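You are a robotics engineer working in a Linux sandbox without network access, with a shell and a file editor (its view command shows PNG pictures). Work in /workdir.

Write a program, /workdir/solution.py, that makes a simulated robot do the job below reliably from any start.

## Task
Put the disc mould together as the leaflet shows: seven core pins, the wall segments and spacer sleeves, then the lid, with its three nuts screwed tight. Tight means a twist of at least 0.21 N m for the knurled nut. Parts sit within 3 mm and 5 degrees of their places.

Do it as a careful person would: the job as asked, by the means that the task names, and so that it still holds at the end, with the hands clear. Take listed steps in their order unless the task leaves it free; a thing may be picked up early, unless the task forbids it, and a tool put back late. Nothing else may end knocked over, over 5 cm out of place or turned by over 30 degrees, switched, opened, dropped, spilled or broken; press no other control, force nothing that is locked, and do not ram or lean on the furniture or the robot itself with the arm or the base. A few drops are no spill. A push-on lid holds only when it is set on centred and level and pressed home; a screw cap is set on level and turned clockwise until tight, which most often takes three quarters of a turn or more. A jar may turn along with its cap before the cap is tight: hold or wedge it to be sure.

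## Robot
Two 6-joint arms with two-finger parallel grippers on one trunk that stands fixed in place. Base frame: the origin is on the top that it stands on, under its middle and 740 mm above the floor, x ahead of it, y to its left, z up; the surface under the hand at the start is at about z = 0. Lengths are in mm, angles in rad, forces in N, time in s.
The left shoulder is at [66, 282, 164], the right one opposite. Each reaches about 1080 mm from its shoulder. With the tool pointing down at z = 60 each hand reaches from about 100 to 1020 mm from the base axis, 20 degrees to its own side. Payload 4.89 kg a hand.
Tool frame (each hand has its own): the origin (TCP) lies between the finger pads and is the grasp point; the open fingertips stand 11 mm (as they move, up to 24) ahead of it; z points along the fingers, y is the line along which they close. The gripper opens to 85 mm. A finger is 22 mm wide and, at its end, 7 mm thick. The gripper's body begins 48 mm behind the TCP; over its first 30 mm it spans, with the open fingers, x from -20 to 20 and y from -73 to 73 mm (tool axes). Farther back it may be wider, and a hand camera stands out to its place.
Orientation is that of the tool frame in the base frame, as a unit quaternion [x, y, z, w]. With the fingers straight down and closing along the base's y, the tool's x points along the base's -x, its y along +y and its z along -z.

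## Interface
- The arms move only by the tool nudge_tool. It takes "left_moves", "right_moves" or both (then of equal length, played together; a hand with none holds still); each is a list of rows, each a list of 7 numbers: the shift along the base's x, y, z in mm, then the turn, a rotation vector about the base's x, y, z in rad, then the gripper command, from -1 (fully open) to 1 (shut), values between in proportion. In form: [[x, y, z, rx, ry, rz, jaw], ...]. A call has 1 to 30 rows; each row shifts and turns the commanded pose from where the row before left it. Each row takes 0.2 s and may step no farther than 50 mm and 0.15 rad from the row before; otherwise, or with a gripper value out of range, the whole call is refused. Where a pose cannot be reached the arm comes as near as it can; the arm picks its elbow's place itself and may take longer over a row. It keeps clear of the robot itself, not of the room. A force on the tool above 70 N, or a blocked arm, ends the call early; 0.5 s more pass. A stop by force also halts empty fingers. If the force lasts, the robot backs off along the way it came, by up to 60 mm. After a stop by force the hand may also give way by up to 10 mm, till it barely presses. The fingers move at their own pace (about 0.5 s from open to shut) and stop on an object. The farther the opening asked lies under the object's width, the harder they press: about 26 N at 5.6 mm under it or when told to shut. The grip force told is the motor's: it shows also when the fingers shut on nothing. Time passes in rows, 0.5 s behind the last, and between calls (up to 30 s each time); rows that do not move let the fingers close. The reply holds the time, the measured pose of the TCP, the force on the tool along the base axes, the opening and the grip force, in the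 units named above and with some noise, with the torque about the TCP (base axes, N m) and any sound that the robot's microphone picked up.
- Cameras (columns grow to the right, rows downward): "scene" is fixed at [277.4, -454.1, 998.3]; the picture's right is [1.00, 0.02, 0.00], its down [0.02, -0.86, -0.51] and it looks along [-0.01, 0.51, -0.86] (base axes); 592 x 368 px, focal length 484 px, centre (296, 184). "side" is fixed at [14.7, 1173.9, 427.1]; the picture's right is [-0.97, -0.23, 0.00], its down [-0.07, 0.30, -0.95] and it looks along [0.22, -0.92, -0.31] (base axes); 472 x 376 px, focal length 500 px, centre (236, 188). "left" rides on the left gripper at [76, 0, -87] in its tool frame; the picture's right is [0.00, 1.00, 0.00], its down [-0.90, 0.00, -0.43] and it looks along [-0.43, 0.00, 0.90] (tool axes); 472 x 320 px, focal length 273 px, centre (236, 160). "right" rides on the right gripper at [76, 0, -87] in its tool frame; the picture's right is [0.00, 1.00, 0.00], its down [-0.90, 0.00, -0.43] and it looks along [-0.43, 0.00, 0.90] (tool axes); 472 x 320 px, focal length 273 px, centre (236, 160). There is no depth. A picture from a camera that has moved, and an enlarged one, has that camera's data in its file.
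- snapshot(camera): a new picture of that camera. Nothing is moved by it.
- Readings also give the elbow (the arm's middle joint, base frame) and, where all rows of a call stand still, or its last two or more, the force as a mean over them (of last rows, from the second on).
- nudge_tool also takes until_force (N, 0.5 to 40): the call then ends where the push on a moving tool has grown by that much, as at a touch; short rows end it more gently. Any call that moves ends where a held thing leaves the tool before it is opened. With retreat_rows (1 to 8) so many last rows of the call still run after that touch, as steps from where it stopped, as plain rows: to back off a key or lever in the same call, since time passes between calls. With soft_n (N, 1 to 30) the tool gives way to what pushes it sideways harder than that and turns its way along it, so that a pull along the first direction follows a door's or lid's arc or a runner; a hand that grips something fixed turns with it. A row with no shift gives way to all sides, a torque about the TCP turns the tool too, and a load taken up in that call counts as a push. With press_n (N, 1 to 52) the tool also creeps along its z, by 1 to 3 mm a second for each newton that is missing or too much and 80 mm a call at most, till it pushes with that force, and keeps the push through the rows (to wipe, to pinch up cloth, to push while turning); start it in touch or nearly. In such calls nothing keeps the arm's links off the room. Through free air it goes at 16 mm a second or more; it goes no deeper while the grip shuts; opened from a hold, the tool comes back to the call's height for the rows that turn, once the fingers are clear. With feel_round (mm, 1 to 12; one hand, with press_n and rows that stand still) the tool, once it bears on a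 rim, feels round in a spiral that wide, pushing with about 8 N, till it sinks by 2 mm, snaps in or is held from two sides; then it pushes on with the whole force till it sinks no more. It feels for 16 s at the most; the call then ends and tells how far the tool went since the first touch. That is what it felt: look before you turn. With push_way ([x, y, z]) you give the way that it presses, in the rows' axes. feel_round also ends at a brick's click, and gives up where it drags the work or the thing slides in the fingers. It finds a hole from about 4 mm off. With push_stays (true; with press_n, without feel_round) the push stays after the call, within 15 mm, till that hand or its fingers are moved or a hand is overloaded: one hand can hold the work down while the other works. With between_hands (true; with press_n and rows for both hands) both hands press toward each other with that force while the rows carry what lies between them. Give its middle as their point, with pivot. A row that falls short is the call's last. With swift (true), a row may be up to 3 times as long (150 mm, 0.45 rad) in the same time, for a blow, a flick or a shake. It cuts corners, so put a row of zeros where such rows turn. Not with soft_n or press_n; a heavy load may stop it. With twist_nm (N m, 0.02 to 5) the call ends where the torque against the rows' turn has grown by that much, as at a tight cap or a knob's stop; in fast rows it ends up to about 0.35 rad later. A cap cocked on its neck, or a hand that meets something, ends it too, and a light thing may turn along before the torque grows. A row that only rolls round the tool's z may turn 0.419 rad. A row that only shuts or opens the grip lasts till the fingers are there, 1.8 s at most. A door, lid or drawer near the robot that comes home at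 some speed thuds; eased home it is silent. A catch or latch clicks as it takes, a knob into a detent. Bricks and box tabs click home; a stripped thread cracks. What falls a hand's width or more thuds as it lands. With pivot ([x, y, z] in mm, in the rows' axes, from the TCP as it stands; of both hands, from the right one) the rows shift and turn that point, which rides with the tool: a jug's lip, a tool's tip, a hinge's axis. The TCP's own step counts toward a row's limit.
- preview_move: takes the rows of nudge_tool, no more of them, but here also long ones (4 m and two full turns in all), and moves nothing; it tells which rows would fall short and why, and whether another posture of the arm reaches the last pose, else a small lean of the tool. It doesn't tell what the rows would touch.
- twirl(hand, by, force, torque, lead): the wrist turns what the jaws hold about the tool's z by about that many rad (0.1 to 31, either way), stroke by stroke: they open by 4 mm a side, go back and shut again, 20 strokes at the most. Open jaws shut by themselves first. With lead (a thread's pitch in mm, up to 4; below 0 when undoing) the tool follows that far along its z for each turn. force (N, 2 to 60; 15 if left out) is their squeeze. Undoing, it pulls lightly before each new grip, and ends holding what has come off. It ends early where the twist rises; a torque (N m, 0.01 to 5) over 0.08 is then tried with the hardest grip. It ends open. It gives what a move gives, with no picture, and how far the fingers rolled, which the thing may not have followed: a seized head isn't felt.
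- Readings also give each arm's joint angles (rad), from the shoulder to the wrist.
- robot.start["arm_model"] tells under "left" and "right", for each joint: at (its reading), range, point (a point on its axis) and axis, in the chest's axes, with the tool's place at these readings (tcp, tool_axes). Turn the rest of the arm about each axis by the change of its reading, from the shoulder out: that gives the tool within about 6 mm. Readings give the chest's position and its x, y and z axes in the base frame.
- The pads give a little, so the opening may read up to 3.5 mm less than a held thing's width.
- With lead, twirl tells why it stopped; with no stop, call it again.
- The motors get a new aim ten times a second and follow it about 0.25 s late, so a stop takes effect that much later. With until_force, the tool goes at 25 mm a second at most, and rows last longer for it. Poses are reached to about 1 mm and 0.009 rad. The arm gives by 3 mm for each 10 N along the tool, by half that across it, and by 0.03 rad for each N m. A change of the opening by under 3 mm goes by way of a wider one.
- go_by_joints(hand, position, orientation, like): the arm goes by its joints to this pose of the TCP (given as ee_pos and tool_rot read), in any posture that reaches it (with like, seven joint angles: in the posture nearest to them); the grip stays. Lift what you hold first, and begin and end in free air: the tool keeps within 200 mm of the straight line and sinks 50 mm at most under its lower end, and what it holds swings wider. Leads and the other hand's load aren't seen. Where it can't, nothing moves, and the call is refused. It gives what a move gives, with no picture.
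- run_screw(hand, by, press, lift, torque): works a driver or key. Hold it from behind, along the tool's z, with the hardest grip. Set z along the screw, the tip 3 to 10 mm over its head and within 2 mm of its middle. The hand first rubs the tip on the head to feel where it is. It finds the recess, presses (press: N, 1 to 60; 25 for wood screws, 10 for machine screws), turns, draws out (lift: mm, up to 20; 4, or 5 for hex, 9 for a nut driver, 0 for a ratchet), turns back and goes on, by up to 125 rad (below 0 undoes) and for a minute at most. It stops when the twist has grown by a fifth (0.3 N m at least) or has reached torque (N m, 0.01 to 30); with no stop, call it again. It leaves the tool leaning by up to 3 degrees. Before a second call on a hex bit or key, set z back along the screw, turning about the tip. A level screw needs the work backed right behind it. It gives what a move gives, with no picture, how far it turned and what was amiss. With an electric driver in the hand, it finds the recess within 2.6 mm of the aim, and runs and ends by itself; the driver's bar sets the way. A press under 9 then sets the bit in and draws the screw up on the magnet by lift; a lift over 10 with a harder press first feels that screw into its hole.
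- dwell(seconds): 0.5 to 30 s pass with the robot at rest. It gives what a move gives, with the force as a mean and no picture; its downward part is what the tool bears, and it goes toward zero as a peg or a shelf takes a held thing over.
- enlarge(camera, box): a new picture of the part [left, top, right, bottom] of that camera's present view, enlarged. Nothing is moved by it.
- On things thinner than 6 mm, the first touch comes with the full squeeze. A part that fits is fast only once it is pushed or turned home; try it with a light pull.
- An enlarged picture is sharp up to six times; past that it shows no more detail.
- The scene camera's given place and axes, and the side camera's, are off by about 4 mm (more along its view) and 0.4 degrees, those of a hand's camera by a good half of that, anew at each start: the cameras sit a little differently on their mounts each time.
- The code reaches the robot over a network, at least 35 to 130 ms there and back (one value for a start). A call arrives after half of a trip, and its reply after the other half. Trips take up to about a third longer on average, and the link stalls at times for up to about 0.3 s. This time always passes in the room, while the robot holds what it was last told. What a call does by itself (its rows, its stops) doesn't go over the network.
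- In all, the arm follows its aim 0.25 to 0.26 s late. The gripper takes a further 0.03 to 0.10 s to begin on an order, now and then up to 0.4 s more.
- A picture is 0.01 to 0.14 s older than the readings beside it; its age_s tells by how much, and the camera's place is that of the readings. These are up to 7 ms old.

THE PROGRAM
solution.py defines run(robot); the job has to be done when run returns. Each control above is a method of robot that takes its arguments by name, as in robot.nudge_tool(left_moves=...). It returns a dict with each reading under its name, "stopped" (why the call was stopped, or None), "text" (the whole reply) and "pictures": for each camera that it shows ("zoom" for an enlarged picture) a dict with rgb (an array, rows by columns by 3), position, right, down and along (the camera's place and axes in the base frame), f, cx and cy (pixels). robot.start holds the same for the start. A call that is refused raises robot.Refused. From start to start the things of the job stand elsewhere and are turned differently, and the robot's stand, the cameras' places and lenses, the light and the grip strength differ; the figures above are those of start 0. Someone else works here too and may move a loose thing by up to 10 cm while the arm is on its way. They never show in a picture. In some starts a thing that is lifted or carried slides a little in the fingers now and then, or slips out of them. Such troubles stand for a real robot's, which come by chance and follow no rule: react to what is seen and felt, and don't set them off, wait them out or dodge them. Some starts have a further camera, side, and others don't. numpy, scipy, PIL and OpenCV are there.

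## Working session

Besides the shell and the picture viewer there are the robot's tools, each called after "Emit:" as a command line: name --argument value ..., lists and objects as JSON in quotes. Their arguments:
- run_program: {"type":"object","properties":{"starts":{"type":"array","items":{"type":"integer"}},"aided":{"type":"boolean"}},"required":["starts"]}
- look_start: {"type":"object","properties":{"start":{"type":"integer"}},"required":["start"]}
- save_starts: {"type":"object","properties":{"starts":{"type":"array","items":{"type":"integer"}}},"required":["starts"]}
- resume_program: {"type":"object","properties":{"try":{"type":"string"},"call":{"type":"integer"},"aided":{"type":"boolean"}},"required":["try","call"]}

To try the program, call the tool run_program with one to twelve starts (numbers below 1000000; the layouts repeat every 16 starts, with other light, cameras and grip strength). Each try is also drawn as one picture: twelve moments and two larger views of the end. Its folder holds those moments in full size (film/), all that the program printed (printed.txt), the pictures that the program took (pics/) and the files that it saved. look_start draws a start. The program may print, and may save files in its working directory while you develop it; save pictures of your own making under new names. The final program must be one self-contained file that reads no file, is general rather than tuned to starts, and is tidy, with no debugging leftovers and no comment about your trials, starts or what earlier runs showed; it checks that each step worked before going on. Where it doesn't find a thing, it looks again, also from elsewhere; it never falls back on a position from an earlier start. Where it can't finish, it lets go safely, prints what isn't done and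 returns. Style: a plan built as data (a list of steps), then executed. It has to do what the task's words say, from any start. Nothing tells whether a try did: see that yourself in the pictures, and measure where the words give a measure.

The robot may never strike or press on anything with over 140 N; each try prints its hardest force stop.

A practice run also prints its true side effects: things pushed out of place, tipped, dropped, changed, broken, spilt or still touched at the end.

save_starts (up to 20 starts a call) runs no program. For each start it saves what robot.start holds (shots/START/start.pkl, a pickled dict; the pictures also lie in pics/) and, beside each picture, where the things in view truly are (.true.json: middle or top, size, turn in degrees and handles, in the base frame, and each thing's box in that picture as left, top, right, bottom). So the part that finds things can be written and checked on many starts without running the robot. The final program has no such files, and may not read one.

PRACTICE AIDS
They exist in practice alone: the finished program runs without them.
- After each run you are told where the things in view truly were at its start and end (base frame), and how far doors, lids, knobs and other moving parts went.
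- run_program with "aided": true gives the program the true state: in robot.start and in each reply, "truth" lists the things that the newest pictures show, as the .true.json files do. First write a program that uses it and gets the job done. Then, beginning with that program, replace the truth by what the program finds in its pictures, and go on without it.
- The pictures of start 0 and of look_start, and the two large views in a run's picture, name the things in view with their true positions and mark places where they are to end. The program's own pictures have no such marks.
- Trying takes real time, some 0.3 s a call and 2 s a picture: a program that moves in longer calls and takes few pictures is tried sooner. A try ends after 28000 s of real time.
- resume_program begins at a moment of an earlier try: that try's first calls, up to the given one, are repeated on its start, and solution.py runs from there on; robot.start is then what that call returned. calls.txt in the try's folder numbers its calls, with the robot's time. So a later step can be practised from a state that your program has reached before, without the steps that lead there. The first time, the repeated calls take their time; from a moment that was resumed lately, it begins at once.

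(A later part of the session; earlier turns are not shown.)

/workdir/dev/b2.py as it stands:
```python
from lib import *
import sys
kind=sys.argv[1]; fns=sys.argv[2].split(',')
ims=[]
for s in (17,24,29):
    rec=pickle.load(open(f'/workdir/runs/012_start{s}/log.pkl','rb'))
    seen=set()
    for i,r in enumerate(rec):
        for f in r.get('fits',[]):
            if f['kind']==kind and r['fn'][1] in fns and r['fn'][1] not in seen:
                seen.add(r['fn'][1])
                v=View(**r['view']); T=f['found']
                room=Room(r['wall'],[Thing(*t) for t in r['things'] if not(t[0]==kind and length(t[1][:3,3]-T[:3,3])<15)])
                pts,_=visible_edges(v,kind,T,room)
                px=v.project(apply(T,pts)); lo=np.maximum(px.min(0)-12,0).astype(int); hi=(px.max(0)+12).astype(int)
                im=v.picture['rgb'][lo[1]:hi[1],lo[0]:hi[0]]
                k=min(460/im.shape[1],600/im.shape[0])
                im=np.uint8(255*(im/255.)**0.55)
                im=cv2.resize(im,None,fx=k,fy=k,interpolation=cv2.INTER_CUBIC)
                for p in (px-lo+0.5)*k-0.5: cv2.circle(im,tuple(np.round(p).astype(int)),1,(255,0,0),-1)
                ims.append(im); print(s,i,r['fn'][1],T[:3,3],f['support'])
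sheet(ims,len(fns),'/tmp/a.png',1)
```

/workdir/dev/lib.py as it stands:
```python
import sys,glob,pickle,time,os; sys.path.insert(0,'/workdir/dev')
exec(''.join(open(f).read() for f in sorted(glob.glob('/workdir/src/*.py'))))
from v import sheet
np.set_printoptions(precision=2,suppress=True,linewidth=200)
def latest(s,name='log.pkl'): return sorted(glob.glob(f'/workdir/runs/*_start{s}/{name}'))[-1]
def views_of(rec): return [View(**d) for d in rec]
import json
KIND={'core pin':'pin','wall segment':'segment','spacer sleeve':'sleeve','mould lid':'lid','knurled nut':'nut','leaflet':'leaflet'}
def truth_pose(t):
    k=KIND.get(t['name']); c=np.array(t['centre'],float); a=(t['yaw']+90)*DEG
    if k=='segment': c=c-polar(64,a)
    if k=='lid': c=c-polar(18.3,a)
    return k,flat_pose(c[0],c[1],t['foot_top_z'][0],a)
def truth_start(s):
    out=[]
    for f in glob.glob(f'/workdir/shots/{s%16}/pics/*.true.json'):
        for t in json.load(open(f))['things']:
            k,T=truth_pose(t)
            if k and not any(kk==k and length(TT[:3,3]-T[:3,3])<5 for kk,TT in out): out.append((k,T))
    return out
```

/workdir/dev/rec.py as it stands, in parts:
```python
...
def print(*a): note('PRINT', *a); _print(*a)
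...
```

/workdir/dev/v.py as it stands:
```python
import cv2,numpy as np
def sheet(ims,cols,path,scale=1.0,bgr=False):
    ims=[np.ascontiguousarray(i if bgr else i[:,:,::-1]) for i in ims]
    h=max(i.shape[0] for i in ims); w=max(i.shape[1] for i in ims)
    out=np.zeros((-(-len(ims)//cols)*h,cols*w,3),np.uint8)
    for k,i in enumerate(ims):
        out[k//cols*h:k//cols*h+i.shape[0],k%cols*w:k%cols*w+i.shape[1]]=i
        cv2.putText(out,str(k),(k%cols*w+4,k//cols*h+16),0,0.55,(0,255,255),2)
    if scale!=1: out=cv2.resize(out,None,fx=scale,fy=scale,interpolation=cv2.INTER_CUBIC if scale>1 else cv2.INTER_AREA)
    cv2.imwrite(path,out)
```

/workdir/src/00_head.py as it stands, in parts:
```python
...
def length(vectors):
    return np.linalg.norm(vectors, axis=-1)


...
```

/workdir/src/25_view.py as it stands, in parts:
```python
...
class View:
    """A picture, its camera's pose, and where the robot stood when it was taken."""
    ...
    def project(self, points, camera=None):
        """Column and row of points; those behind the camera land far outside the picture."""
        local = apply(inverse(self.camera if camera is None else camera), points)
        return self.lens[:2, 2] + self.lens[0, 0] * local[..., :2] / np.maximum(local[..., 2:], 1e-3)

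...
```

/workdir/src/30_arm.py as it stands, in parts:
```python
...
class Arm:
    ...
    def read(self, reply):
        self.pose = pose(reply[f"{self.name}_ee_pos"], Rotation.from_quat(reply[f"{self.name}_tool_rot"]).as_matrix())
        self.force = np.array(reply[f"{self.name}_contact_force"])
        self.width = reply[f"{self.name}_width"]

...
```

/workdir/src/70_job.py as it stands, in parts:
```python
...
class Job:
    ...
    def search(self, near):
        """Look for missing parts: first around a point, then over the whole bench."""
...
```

```bash
cd /workdir
cat > dev/c1.py <<'E'
from lib import *
ims=[]
want={4:[0,1],6:[0,1],8:[0],13:[0],21:[2],23:[1,2]}
for s in want:
    rec=pickle.load(open(f'/workdir/runs/013_start{s}/log.pkl','rb'))
    groups={}
    for i,r in enumerate(rec):
        if 'dropped' in r and r['dropped'][0]=='pin': groups.setdefault(tuple(r['dropped'][1]),[]).append(i)
    for k,g in enumerate(groups.values()):
        if k in want[s]:
            print(s,k,g)
            ims+=[rec[i]['view']['picture']['rgb'] for i in (g[1],g[3])]
sheet(ims,4,'/tmp/a.png',0.8)
E
cd dev; python c1.py
```

```text
4 0 [33, 34, 35, 36, 37, 38]
4 1 [40, 41, 42, 43, 44, 45]
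6 0 [35, 36, 37, 38, 39, 40]
6 1 [42, 43, 44, 45, 46, 47]
8 0 [33, 34, 35, 36, 37, 38]
13 0 [33, 34, 35, 36, 37, 38]
21 2 [47, 48, 49, 50, 51, 52]
23 1 [41, 42, 43, 44, 45, 46]
23 2 [48, 49, 50, 51, 52, 53]
```

View /tmp/a.png

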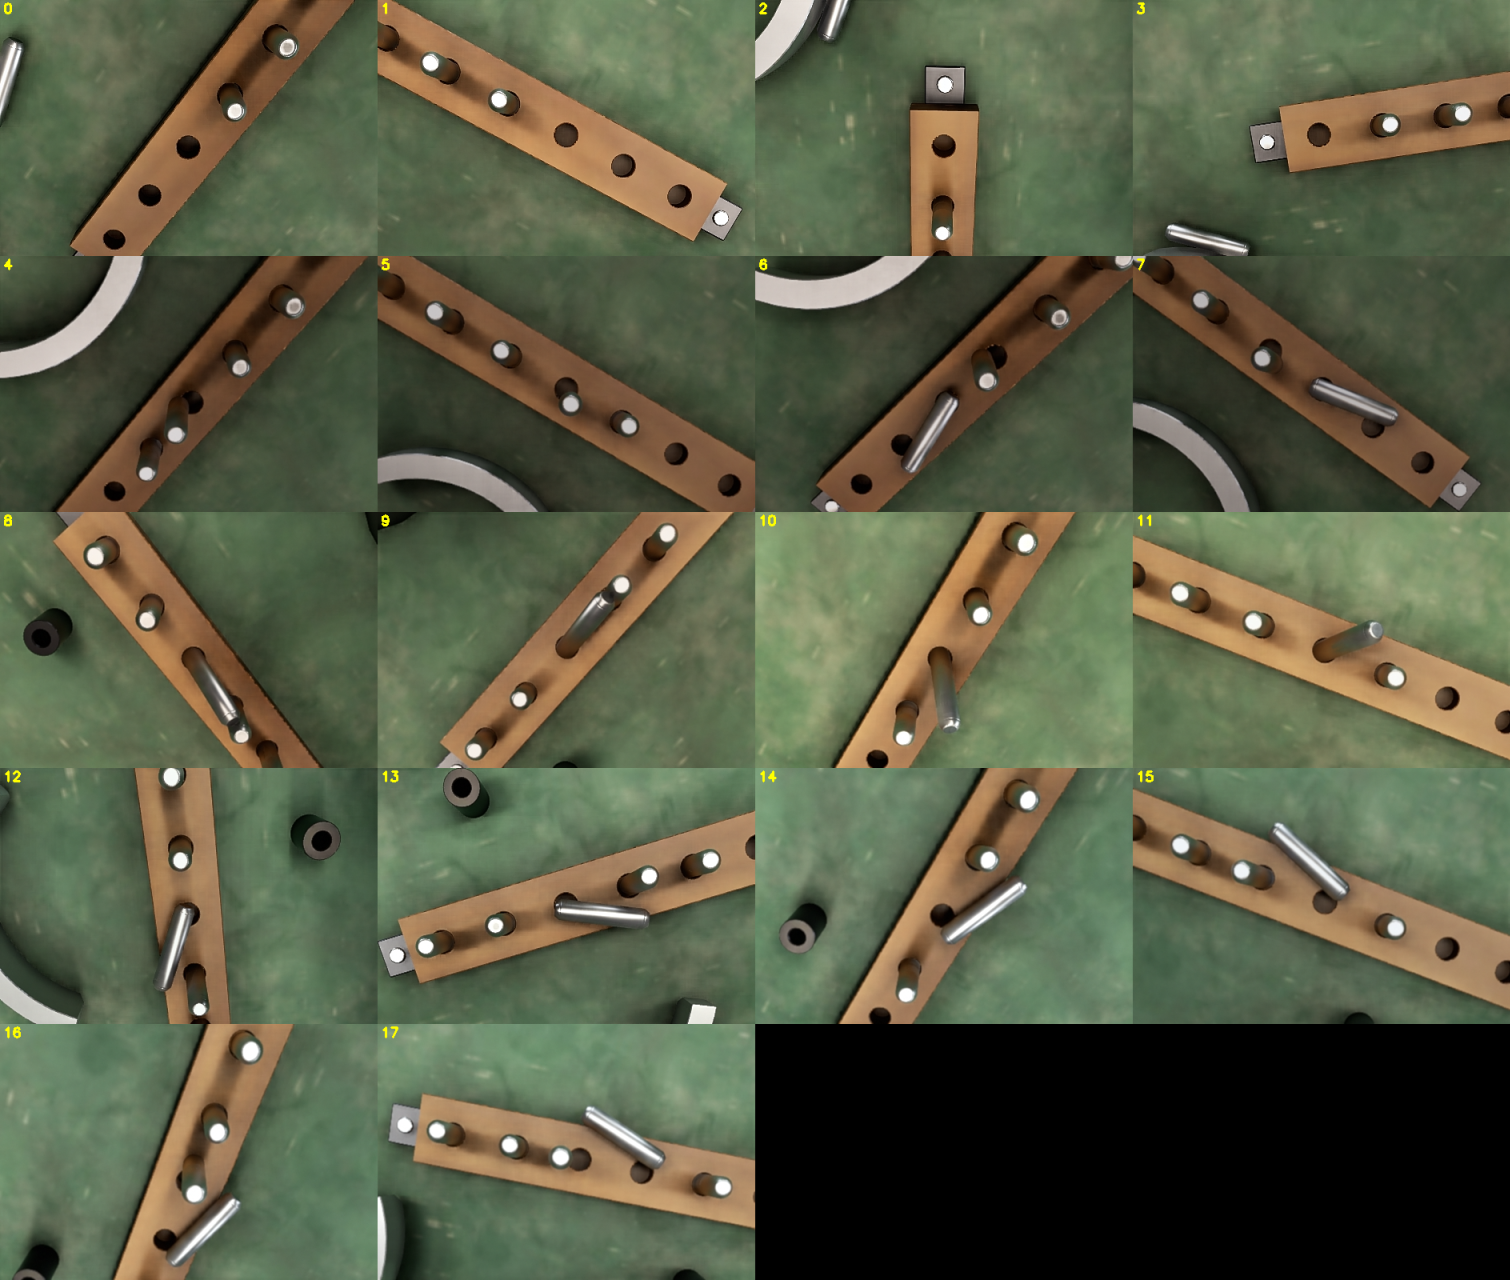

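```bash
cd /workdir; cat > dev/c2.py <<'E'
from lib import *
ims=[]
def crop(s,kind,k,c,which,half=36):
    rec=pickle.load(open(f'/workdir/runs/013_start{s}/log.pkl','rb'))
    groups={}
    for i,r in enumerate(rec):
        if 'dropped' in r and r['dropped'][0]==kind: groups.setdefault(tuple(r['dropped'][1]),[]).append(i)
    g=list(groups.values())[k]
    for w in which:
        v=View(**rec[g[w]]['view']); p=v.project(np.array(c,float)); h=half*v.picture['f']/length(v.camera[:3,3]-c)
        M=np.array([[170/h,0,170-p[0]*170/h],[0,170/h,170-p[1]*170/h]])
        ims.append(cv2.warpAffine(v.picture['rgb'],M,(340,340),flags=cv2.INTER_CUBIC))
crop(6,'pin',1,(250,-92,26),(1,3)); crop(23,'pin',1,(238,-216,26),(3,5))
crop(4,'sleeve',1,(399,-288,9),(1,3)); crop(23,'sleeve',1,(33,-141,9),(1,3))
crop(8,'nut',0,(113,9,8),(1,3)); crop(23,'nut',1,(67,196,8),(1,3))
sheet(ims,4,'/tmp/a.png',1)
E
cd dev; python c2.py; grep -E "LANDED nut|drop nut|REAL" ../runs/013_start6/log.txt ../runs/013_start8/log.txt| cut -c1-150
```

```text
../runs/013_start6/log.txt: 398.2  239 == drop nut
../runs/013_start6/log.txt: 414.8  249 drop nut 63.06 [ 5.63 -5.21  9.65] [218.6  212.95   5.  ]
../runs/013_start6/log.txt: 430.2  263 LANDED nut [-2.6  -7.95  3.  ] {'centre': [216.0, 205.0, 8.0], 'size': [31.0, 31.0, 16.0], 'yaw': -21.0, 'tilt'
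../runs/013_start6/log.txt: 430.2  263 == drop nut
../runs/013_start6/log.txt: 443.3  273 drop nut 31.45 [-0.88  0.42  7.6 ] [488.79 260.19   5.  ]
../runs/013_start6/log.txt: 458.7  284 LANDED nut [-0.79 -0.19  3.  ] {'centre': [488.0, 260.0, 8.0], 'size': [31.0, 31.0, 16.0], 'yaw': 17.0, 'tilt':
../runs/013_start6/log.txt: 458.7  284 == drop nut
../runs/013_start6/log.txt: 472.7  294 drop nut 33.29 [ 0.91 -1.47  9.28] [254.95 324.12   5.  ]
../runs/013_start6/log.txt: 492.6  305 LANDED nut [ 0.05 -0.12  3.  ] {'centre': [255.0, 324.0, 8.0], 'size': [31.0, 31.0, 16.0], 'yaw': -136.0, 'tilt
../runs/013_start8/log.txt: 427.9  237 == drop nut
../runs/013_start8/log.txt: 443.8  247 drop nut 50.54 [ 3.02 -3.75  0.63] [138.6  -12.42   5.  ]
../runs/013_start8/log.txt: 460.5  261 LANDED nut [-25.6   21.42   3.  ] {'centre': [113.0, 9.0, 8.0], 'size': [31.0, 31.0, 16.0], 'yaw': 106.0, 'tilt
../runs/013_start8/log.txt: 460.5  261 == drop nut
../runs/013_start8/log.txt: 498.6  276 drop nut 57.34 [-0.37 -0.5   4.91] [189.35 272.87   5.  ]
../runs/013_start8/log.txt: 523.5  291 LANDED nut [5.65 0.13 3.  ] {'centre': [195.0, 273.0, 8.0], 'size': [31.0, 31.0, 16.0], 'yaw': 75.0, 'tilt': 0,
../runs/013_start8/log.txt: 523.5  291 == drop nut
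../runs/013_start8/log.txt: 538.4  301 drop nut 47.26 [ 1.4  -3.92  4.54] [ 89.51 201.08   5.  ]
../runs/013_start8/log.txt: 555.2  315 LANDED nut [105.49  71.92   3.  ] {'centre': [195.0, 273.0, 8.0], 'size': [31.0, 31.0, 16.0], 'yaw': 75.0, 'til
```

View /tmp/a.png

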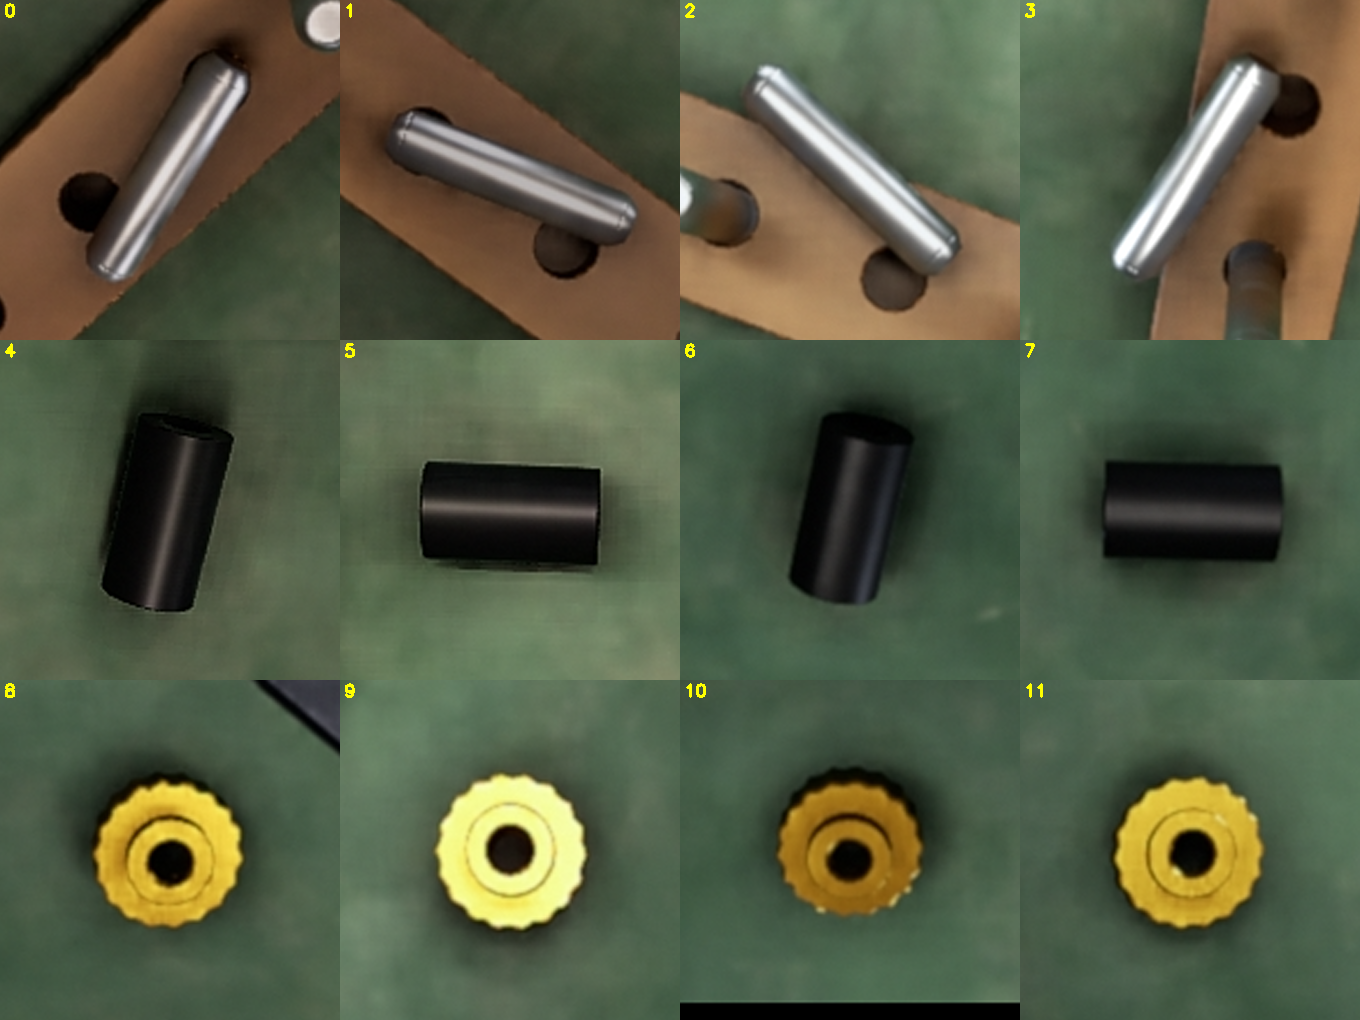

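```bash
cd /workdir; python - <<'E'
import sys; sys.path.insert(0,'/workdir/dev')
from lib import *
import re
rec=pickle.load(open('/workdir/runs/012_start28/log.pkl','rb'))
last=None
for i,r in enumerate(rec):
    c=[t['centre'] for t in r['truth'] or [] if t['name'][:4]=='knur' and t['centre'][1]>450]
    if c and c!=last: print(i,r['t'],r['arm'],r['fn'][1],c,r['ee'][:3,3]); last=c
for f in sorted(glob.glob('/workdir/runs/012_*/log.txt')):
    L=open(f).read().split('\n')
    for i,l in enumerate(L):
        if 'measure_in_hand segment' in l and 'creep' in L[i+3]:
            print(f[-14:-8],[x for x in L[:i] if '==' in x][-1][-9:],[(re.search(r'at \[(.*?)\]',x)[1].split()[2],re.search(r'F \[(.*?)\]',x)[1]) for x in L[i+2:i+5] if 'creep' in x])
E
grep -E "fit #.*height_over segment" runs/013_*/log.txt | cut -c1-170
```

```text
2 21.7 right survey [[139.0, 520.0, 8.0]] [ 328.4 -509.1  480.1]
tart17 segment 2 [('58.3', ' 0.2  0.5 -1.8'), ('58.2', '-1.4 -3.1 -1.1')]
tart18 segment 2 [('58.8', '-0.1 -1.2 -3. '), ('56.3', '-0.3 -0.4 -2.5'), ('56.3', '-0.1  0.1 -1.5')]
tart18 segment 2 [('60.6', '-1.4 -0.6 -0.8'), ('60.1', '-3.   0.1 -2.3'), ('60.1', '-1.5 -0.3 -1.2')]
tart22 segment 1 [('60.4', '-1.   0.7 -2. '), ('56.4', '0.9 0.9 2.6')]
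tart22 segment 2 [('59.5', '-0.1  0.4 -2.1'), ('60.8', ' 0.1 -1.8  0.4'), ('55.1', ' 0.6 -0.9  3. ')]
tart22 segment 3 [('66.2', ' 0.6 -0.1 -1.7'), ('55.8', '1.3 1.7 1.6')]
tart28 segment 2 [('56.1', '-0.7 -0.3 -1.9'), ('55.8', '-0.5 -0.1 -1.8')]
runs/013_start13/log.txt: 266.5  136 fit #28 height_over segment [379.83 100.32  12.55] change [ 0.1   0.22 -1.45  0.46 -0.04 -0.47] support 0.81
runs/013_start21/log.txt: 271.9  136 fit #28 height_over segment [379.57   0.07  13.23] change [-0.15  0.33 -0.77  0.25 -0.04  0.6 ] support 0.88
runs/013_start23/log.txt: 279.3  143 fit #29 height_over segment [380.66  99.83  13.4 ] change [-0.16  0.25 -0.6   0.01 -0.01 -1.29] support 0.76
runs/013_start4/log.txt: 266.2  135 fit #28 height_over segment [380.35 100.41  13.43] change [ 0.15 -0.14 -0.57  0.42 -0.24 -0.86] support 0.93
runs/013_start6/log.txt: 272.8  142 fit #29 height_over segment [381.09 150.8   13.28] change [ 0.38  0.08 -0.72  0.42 -0.01 -0.97] support 0.82
runs/013_start8/log.txt: 272.2  135 fit #28 height_over segment [381.05 -99.47  13.97] change [ 0.24  0.34 -0.03  0.28  0.    0.02] support 0.85
```

```bash
cd /workdir/dev; python b2.py segment measure,measure_in_hand,height_over
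```

```text
17 44 measure [ 414.62 -300.04    0.  ] 0.9102826712000178
17 45 measure_in_hand [329.84 -48.03  89.4 ] 0.8325435370726779
17 46 height_over [330.08 -48.97  14.53] 0.8943006913428431
24 41 measure [ 346.93 -394.02    0.  ] 0.9578838403605147
24 42 measure_in_hand [379.04 -99.49  87.37] 0.5967595197743776
24 43 height_over [ 380.25 -100.15   12.62] 0.8406122887898755
29 42 measure [ 259.35 -137.24    0.  ] 0.9899471913856224
29 48 measure_in_hand [378.   106.74  88.19] 0.6395287193299193
29 49 height_over [380.08 100.91  13.49] 0.8736715041742036
```

View /tmp/a.png

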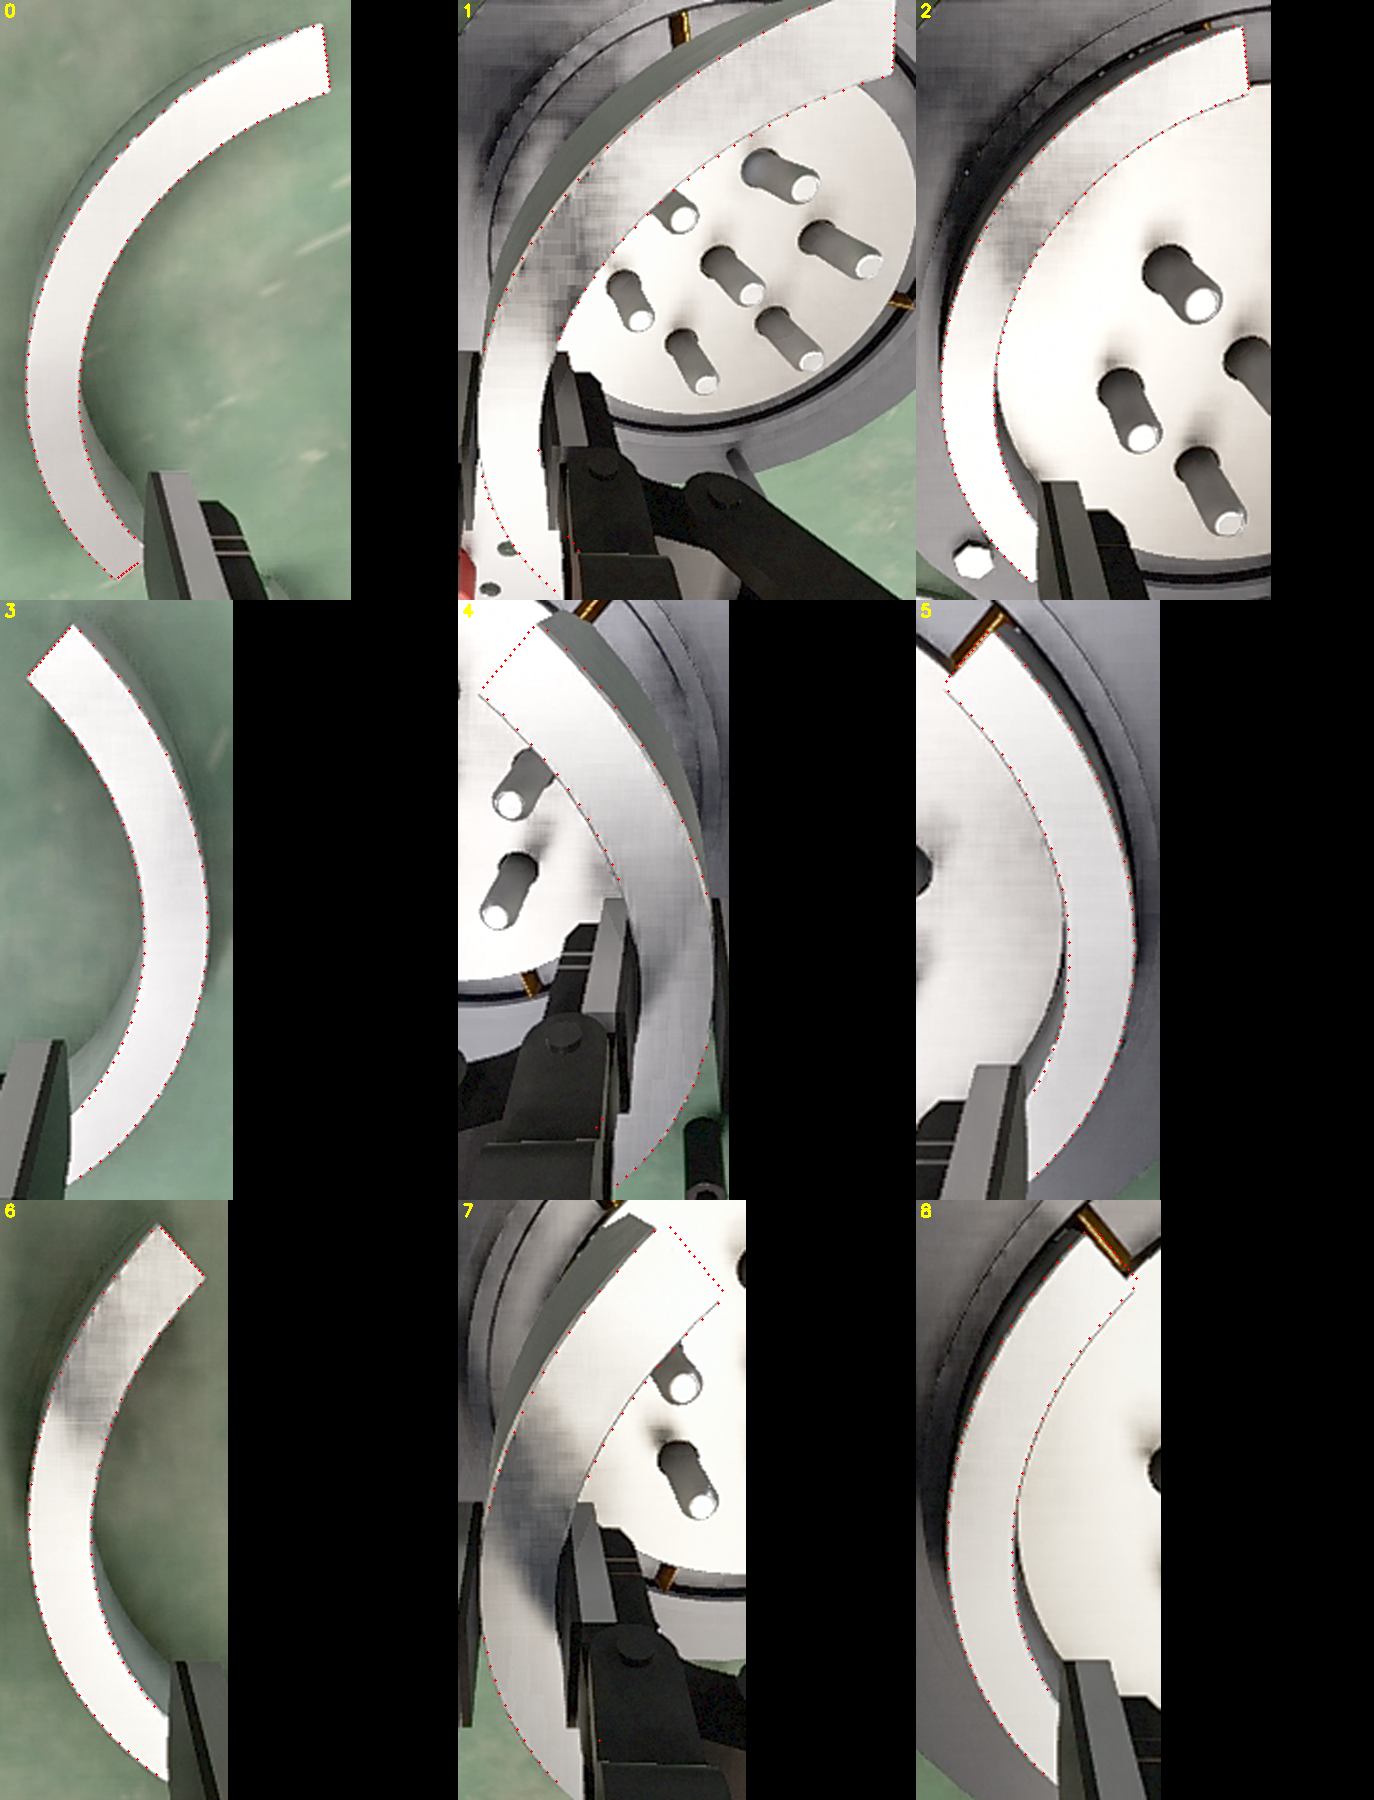

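```bash
cd /workdir && ls -la src dev && wc -l src/*.py && cat dev/build.sh
```

```text
dev:
total 20068
drwxr-xr-x 2 agent agent    4096 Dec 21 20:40 .
drwxr-xr-x 9 agent agent    4096 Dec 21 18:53 ..
-rw-r--r-- 1 agent agent 3149774 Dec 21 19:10 a.png
-rw-r--r-- 1 agent agent    1522 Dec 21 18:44 a1.py
-rw-r--r-- 1 agent agent    1245 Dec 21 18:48 a2.py
-rw-r--r-- 1 agent agent    1647 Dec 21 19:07 a3.py
-rw-r--r-- 1 agent agent     274 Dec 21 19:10 a4.py
-rw-r--r-- 1 agent agent    1939 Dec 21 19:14 a5.py
-rw-r--r-- 1 agent agent 3318103 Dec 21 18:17 b.png
-rw-r--r-- 1 agent agent     450 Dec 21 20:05 b1.py
-rw-r--r-- 1 agent agent    1171 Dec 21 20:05 b2.py
-rw-r--r-- 1 agent agent     822 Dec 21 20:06 b3.py
-rw-r--r-- 1 agent agent     895 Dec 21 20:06 b4.py
-rw-r--r-- 1 agent agent    2006 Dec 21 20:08 b5.py
-rw-r--r-- 1 agent agent    1622 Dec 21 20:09 b6.py
-rwxr-xr-x 1 agent agent     193 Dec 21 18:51 build.sh
-rw-r--r-- 1 agent agent 2695549 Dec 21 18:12 c.png
-rw-r--r-- 1 agent agent     512 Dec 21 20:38 c1.py
-rw-r--r-- 1 agent agent     855 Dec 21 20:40 c2.py
-rw-r--r-- 1 agent agent     176 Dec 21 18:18 corr0.npy
-rw-r--r-- 1 agent agent    1261 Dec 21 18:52 fake.py
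-rw-r--r-- 1 agent agent    2742 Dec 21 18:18 fitbase.py
-rw-r--r-- 1 agent agent    1889 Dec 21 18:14 g.py
-rw-r--r-- 1 agent agent    1032 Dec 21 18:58 lib.py
-rw-r--r-- 1 agent agent    3935 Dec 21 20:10 rec.py
-rw-r--r-- 1 agent agent     726 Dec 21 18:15 rect.py
-rw-r--r-- 1 agent agent 2680213 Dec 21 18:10 sc0.png
-rw-r--r-- 1 agent agent 2854389 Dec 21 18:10 sc1.png
-rw-r--r-- 1 agent agent 2919118 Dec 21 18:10 sc2.png
-rw-r--r-- 1 agent agent 2753885 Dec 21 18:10 sc3.png
-rw-r--r-- 1 agent agent    2639 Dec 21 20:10 t_chaos.py
-rw-r--r-- 1 agent agent    2932 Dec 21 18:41 t_self.py
-rw-r--r-- 1 agent agent      19 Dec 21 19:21 t_short.py
-rw-r--r-- 1 agent agent     759 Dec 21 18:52 t_survey.py
-rw-r--r-- 1 agent agent     598 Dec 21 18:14 v.py
-rw-r--r-- 1 agent agent    3514 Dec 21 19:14 world0.pkl
-rw-r--r-- 1 agent agent    3514 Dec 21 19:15 world1.pkl
-rw-r--r-- 1 agent agent    3514 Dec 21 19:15 world10.pkl
-rw-r--r-- 1 agent agent    3514 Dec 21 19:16 world11.pkl
-rw-r--r-- 1 agent agent    3514 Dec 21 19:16 world12.pkl
-rw-r--r-- 1 agent agent    3514 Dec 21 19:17 world14.pkl
-rw-r--r-- 1 agent agent    3514 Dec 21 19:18 world15.pkl
-rw-r--r-- 1 agent agent    3514 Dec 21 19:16 world2.pkl
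-rw-r--r-- 1 agent agent    3514 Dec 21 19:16 world3.pkl
-rw-r--r-- 1 agent agent    3514 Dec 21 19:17 world5.pkl
-rw-r--r-- 1 agent agent    3514 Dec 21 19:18 world7.pkl
-rw-r--r-- 1 agent agent    3514 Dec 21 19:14 world9.pkl

src:
total 96
drwxr-xr-x 2 agent agent  4096 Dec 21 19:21 .
drwxr-xr-x 9 agent agent  4096 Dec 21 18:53 ..
-rw-r--r-- 1 agent agent  4912 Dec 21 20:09 00_head.py
-rw-r--r-- 1 agent agent  6053 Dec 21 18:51 10_kin.py
-rw-r--r-- 1 agent agent  4429 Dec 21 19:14 20_room.py
-rw-r--r-- 1 agent agent  6566 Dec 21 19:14 25_view.py
-rw-r--r-- 1 agent agent 10065 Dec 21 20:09 30_arm.py
-rw-r--r-- 1 agent agent  6123 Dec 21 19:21 40_find.py
-rw-r--r-- 1 agent agent 10573 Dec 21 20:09 50_fit.py
-rw-r--r-- 1 agent agent  4943 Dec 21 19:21 60_grasp.py
-rw-r--r-- 1 agent agent 15591 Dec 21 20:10 70_job.py
  164 src/00_head.py
  116 src/10_kin.py
  109 src/20_room.py
  142 src/25_view.py
  211 src/30_arm.py
  125 src/40_find.py
  196 src/50_fit.py
  118 src/60_grasp.py
  333 src/70_job.py
 1514 total
#!/bin/bash
# dev/build.sh            -> final solution.py
# dev/build.sh x.py ...   -> src + the given dev files
cd /workdir; cat src/*.py "$@" > solution.py; python -m py_compile solution.py
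```

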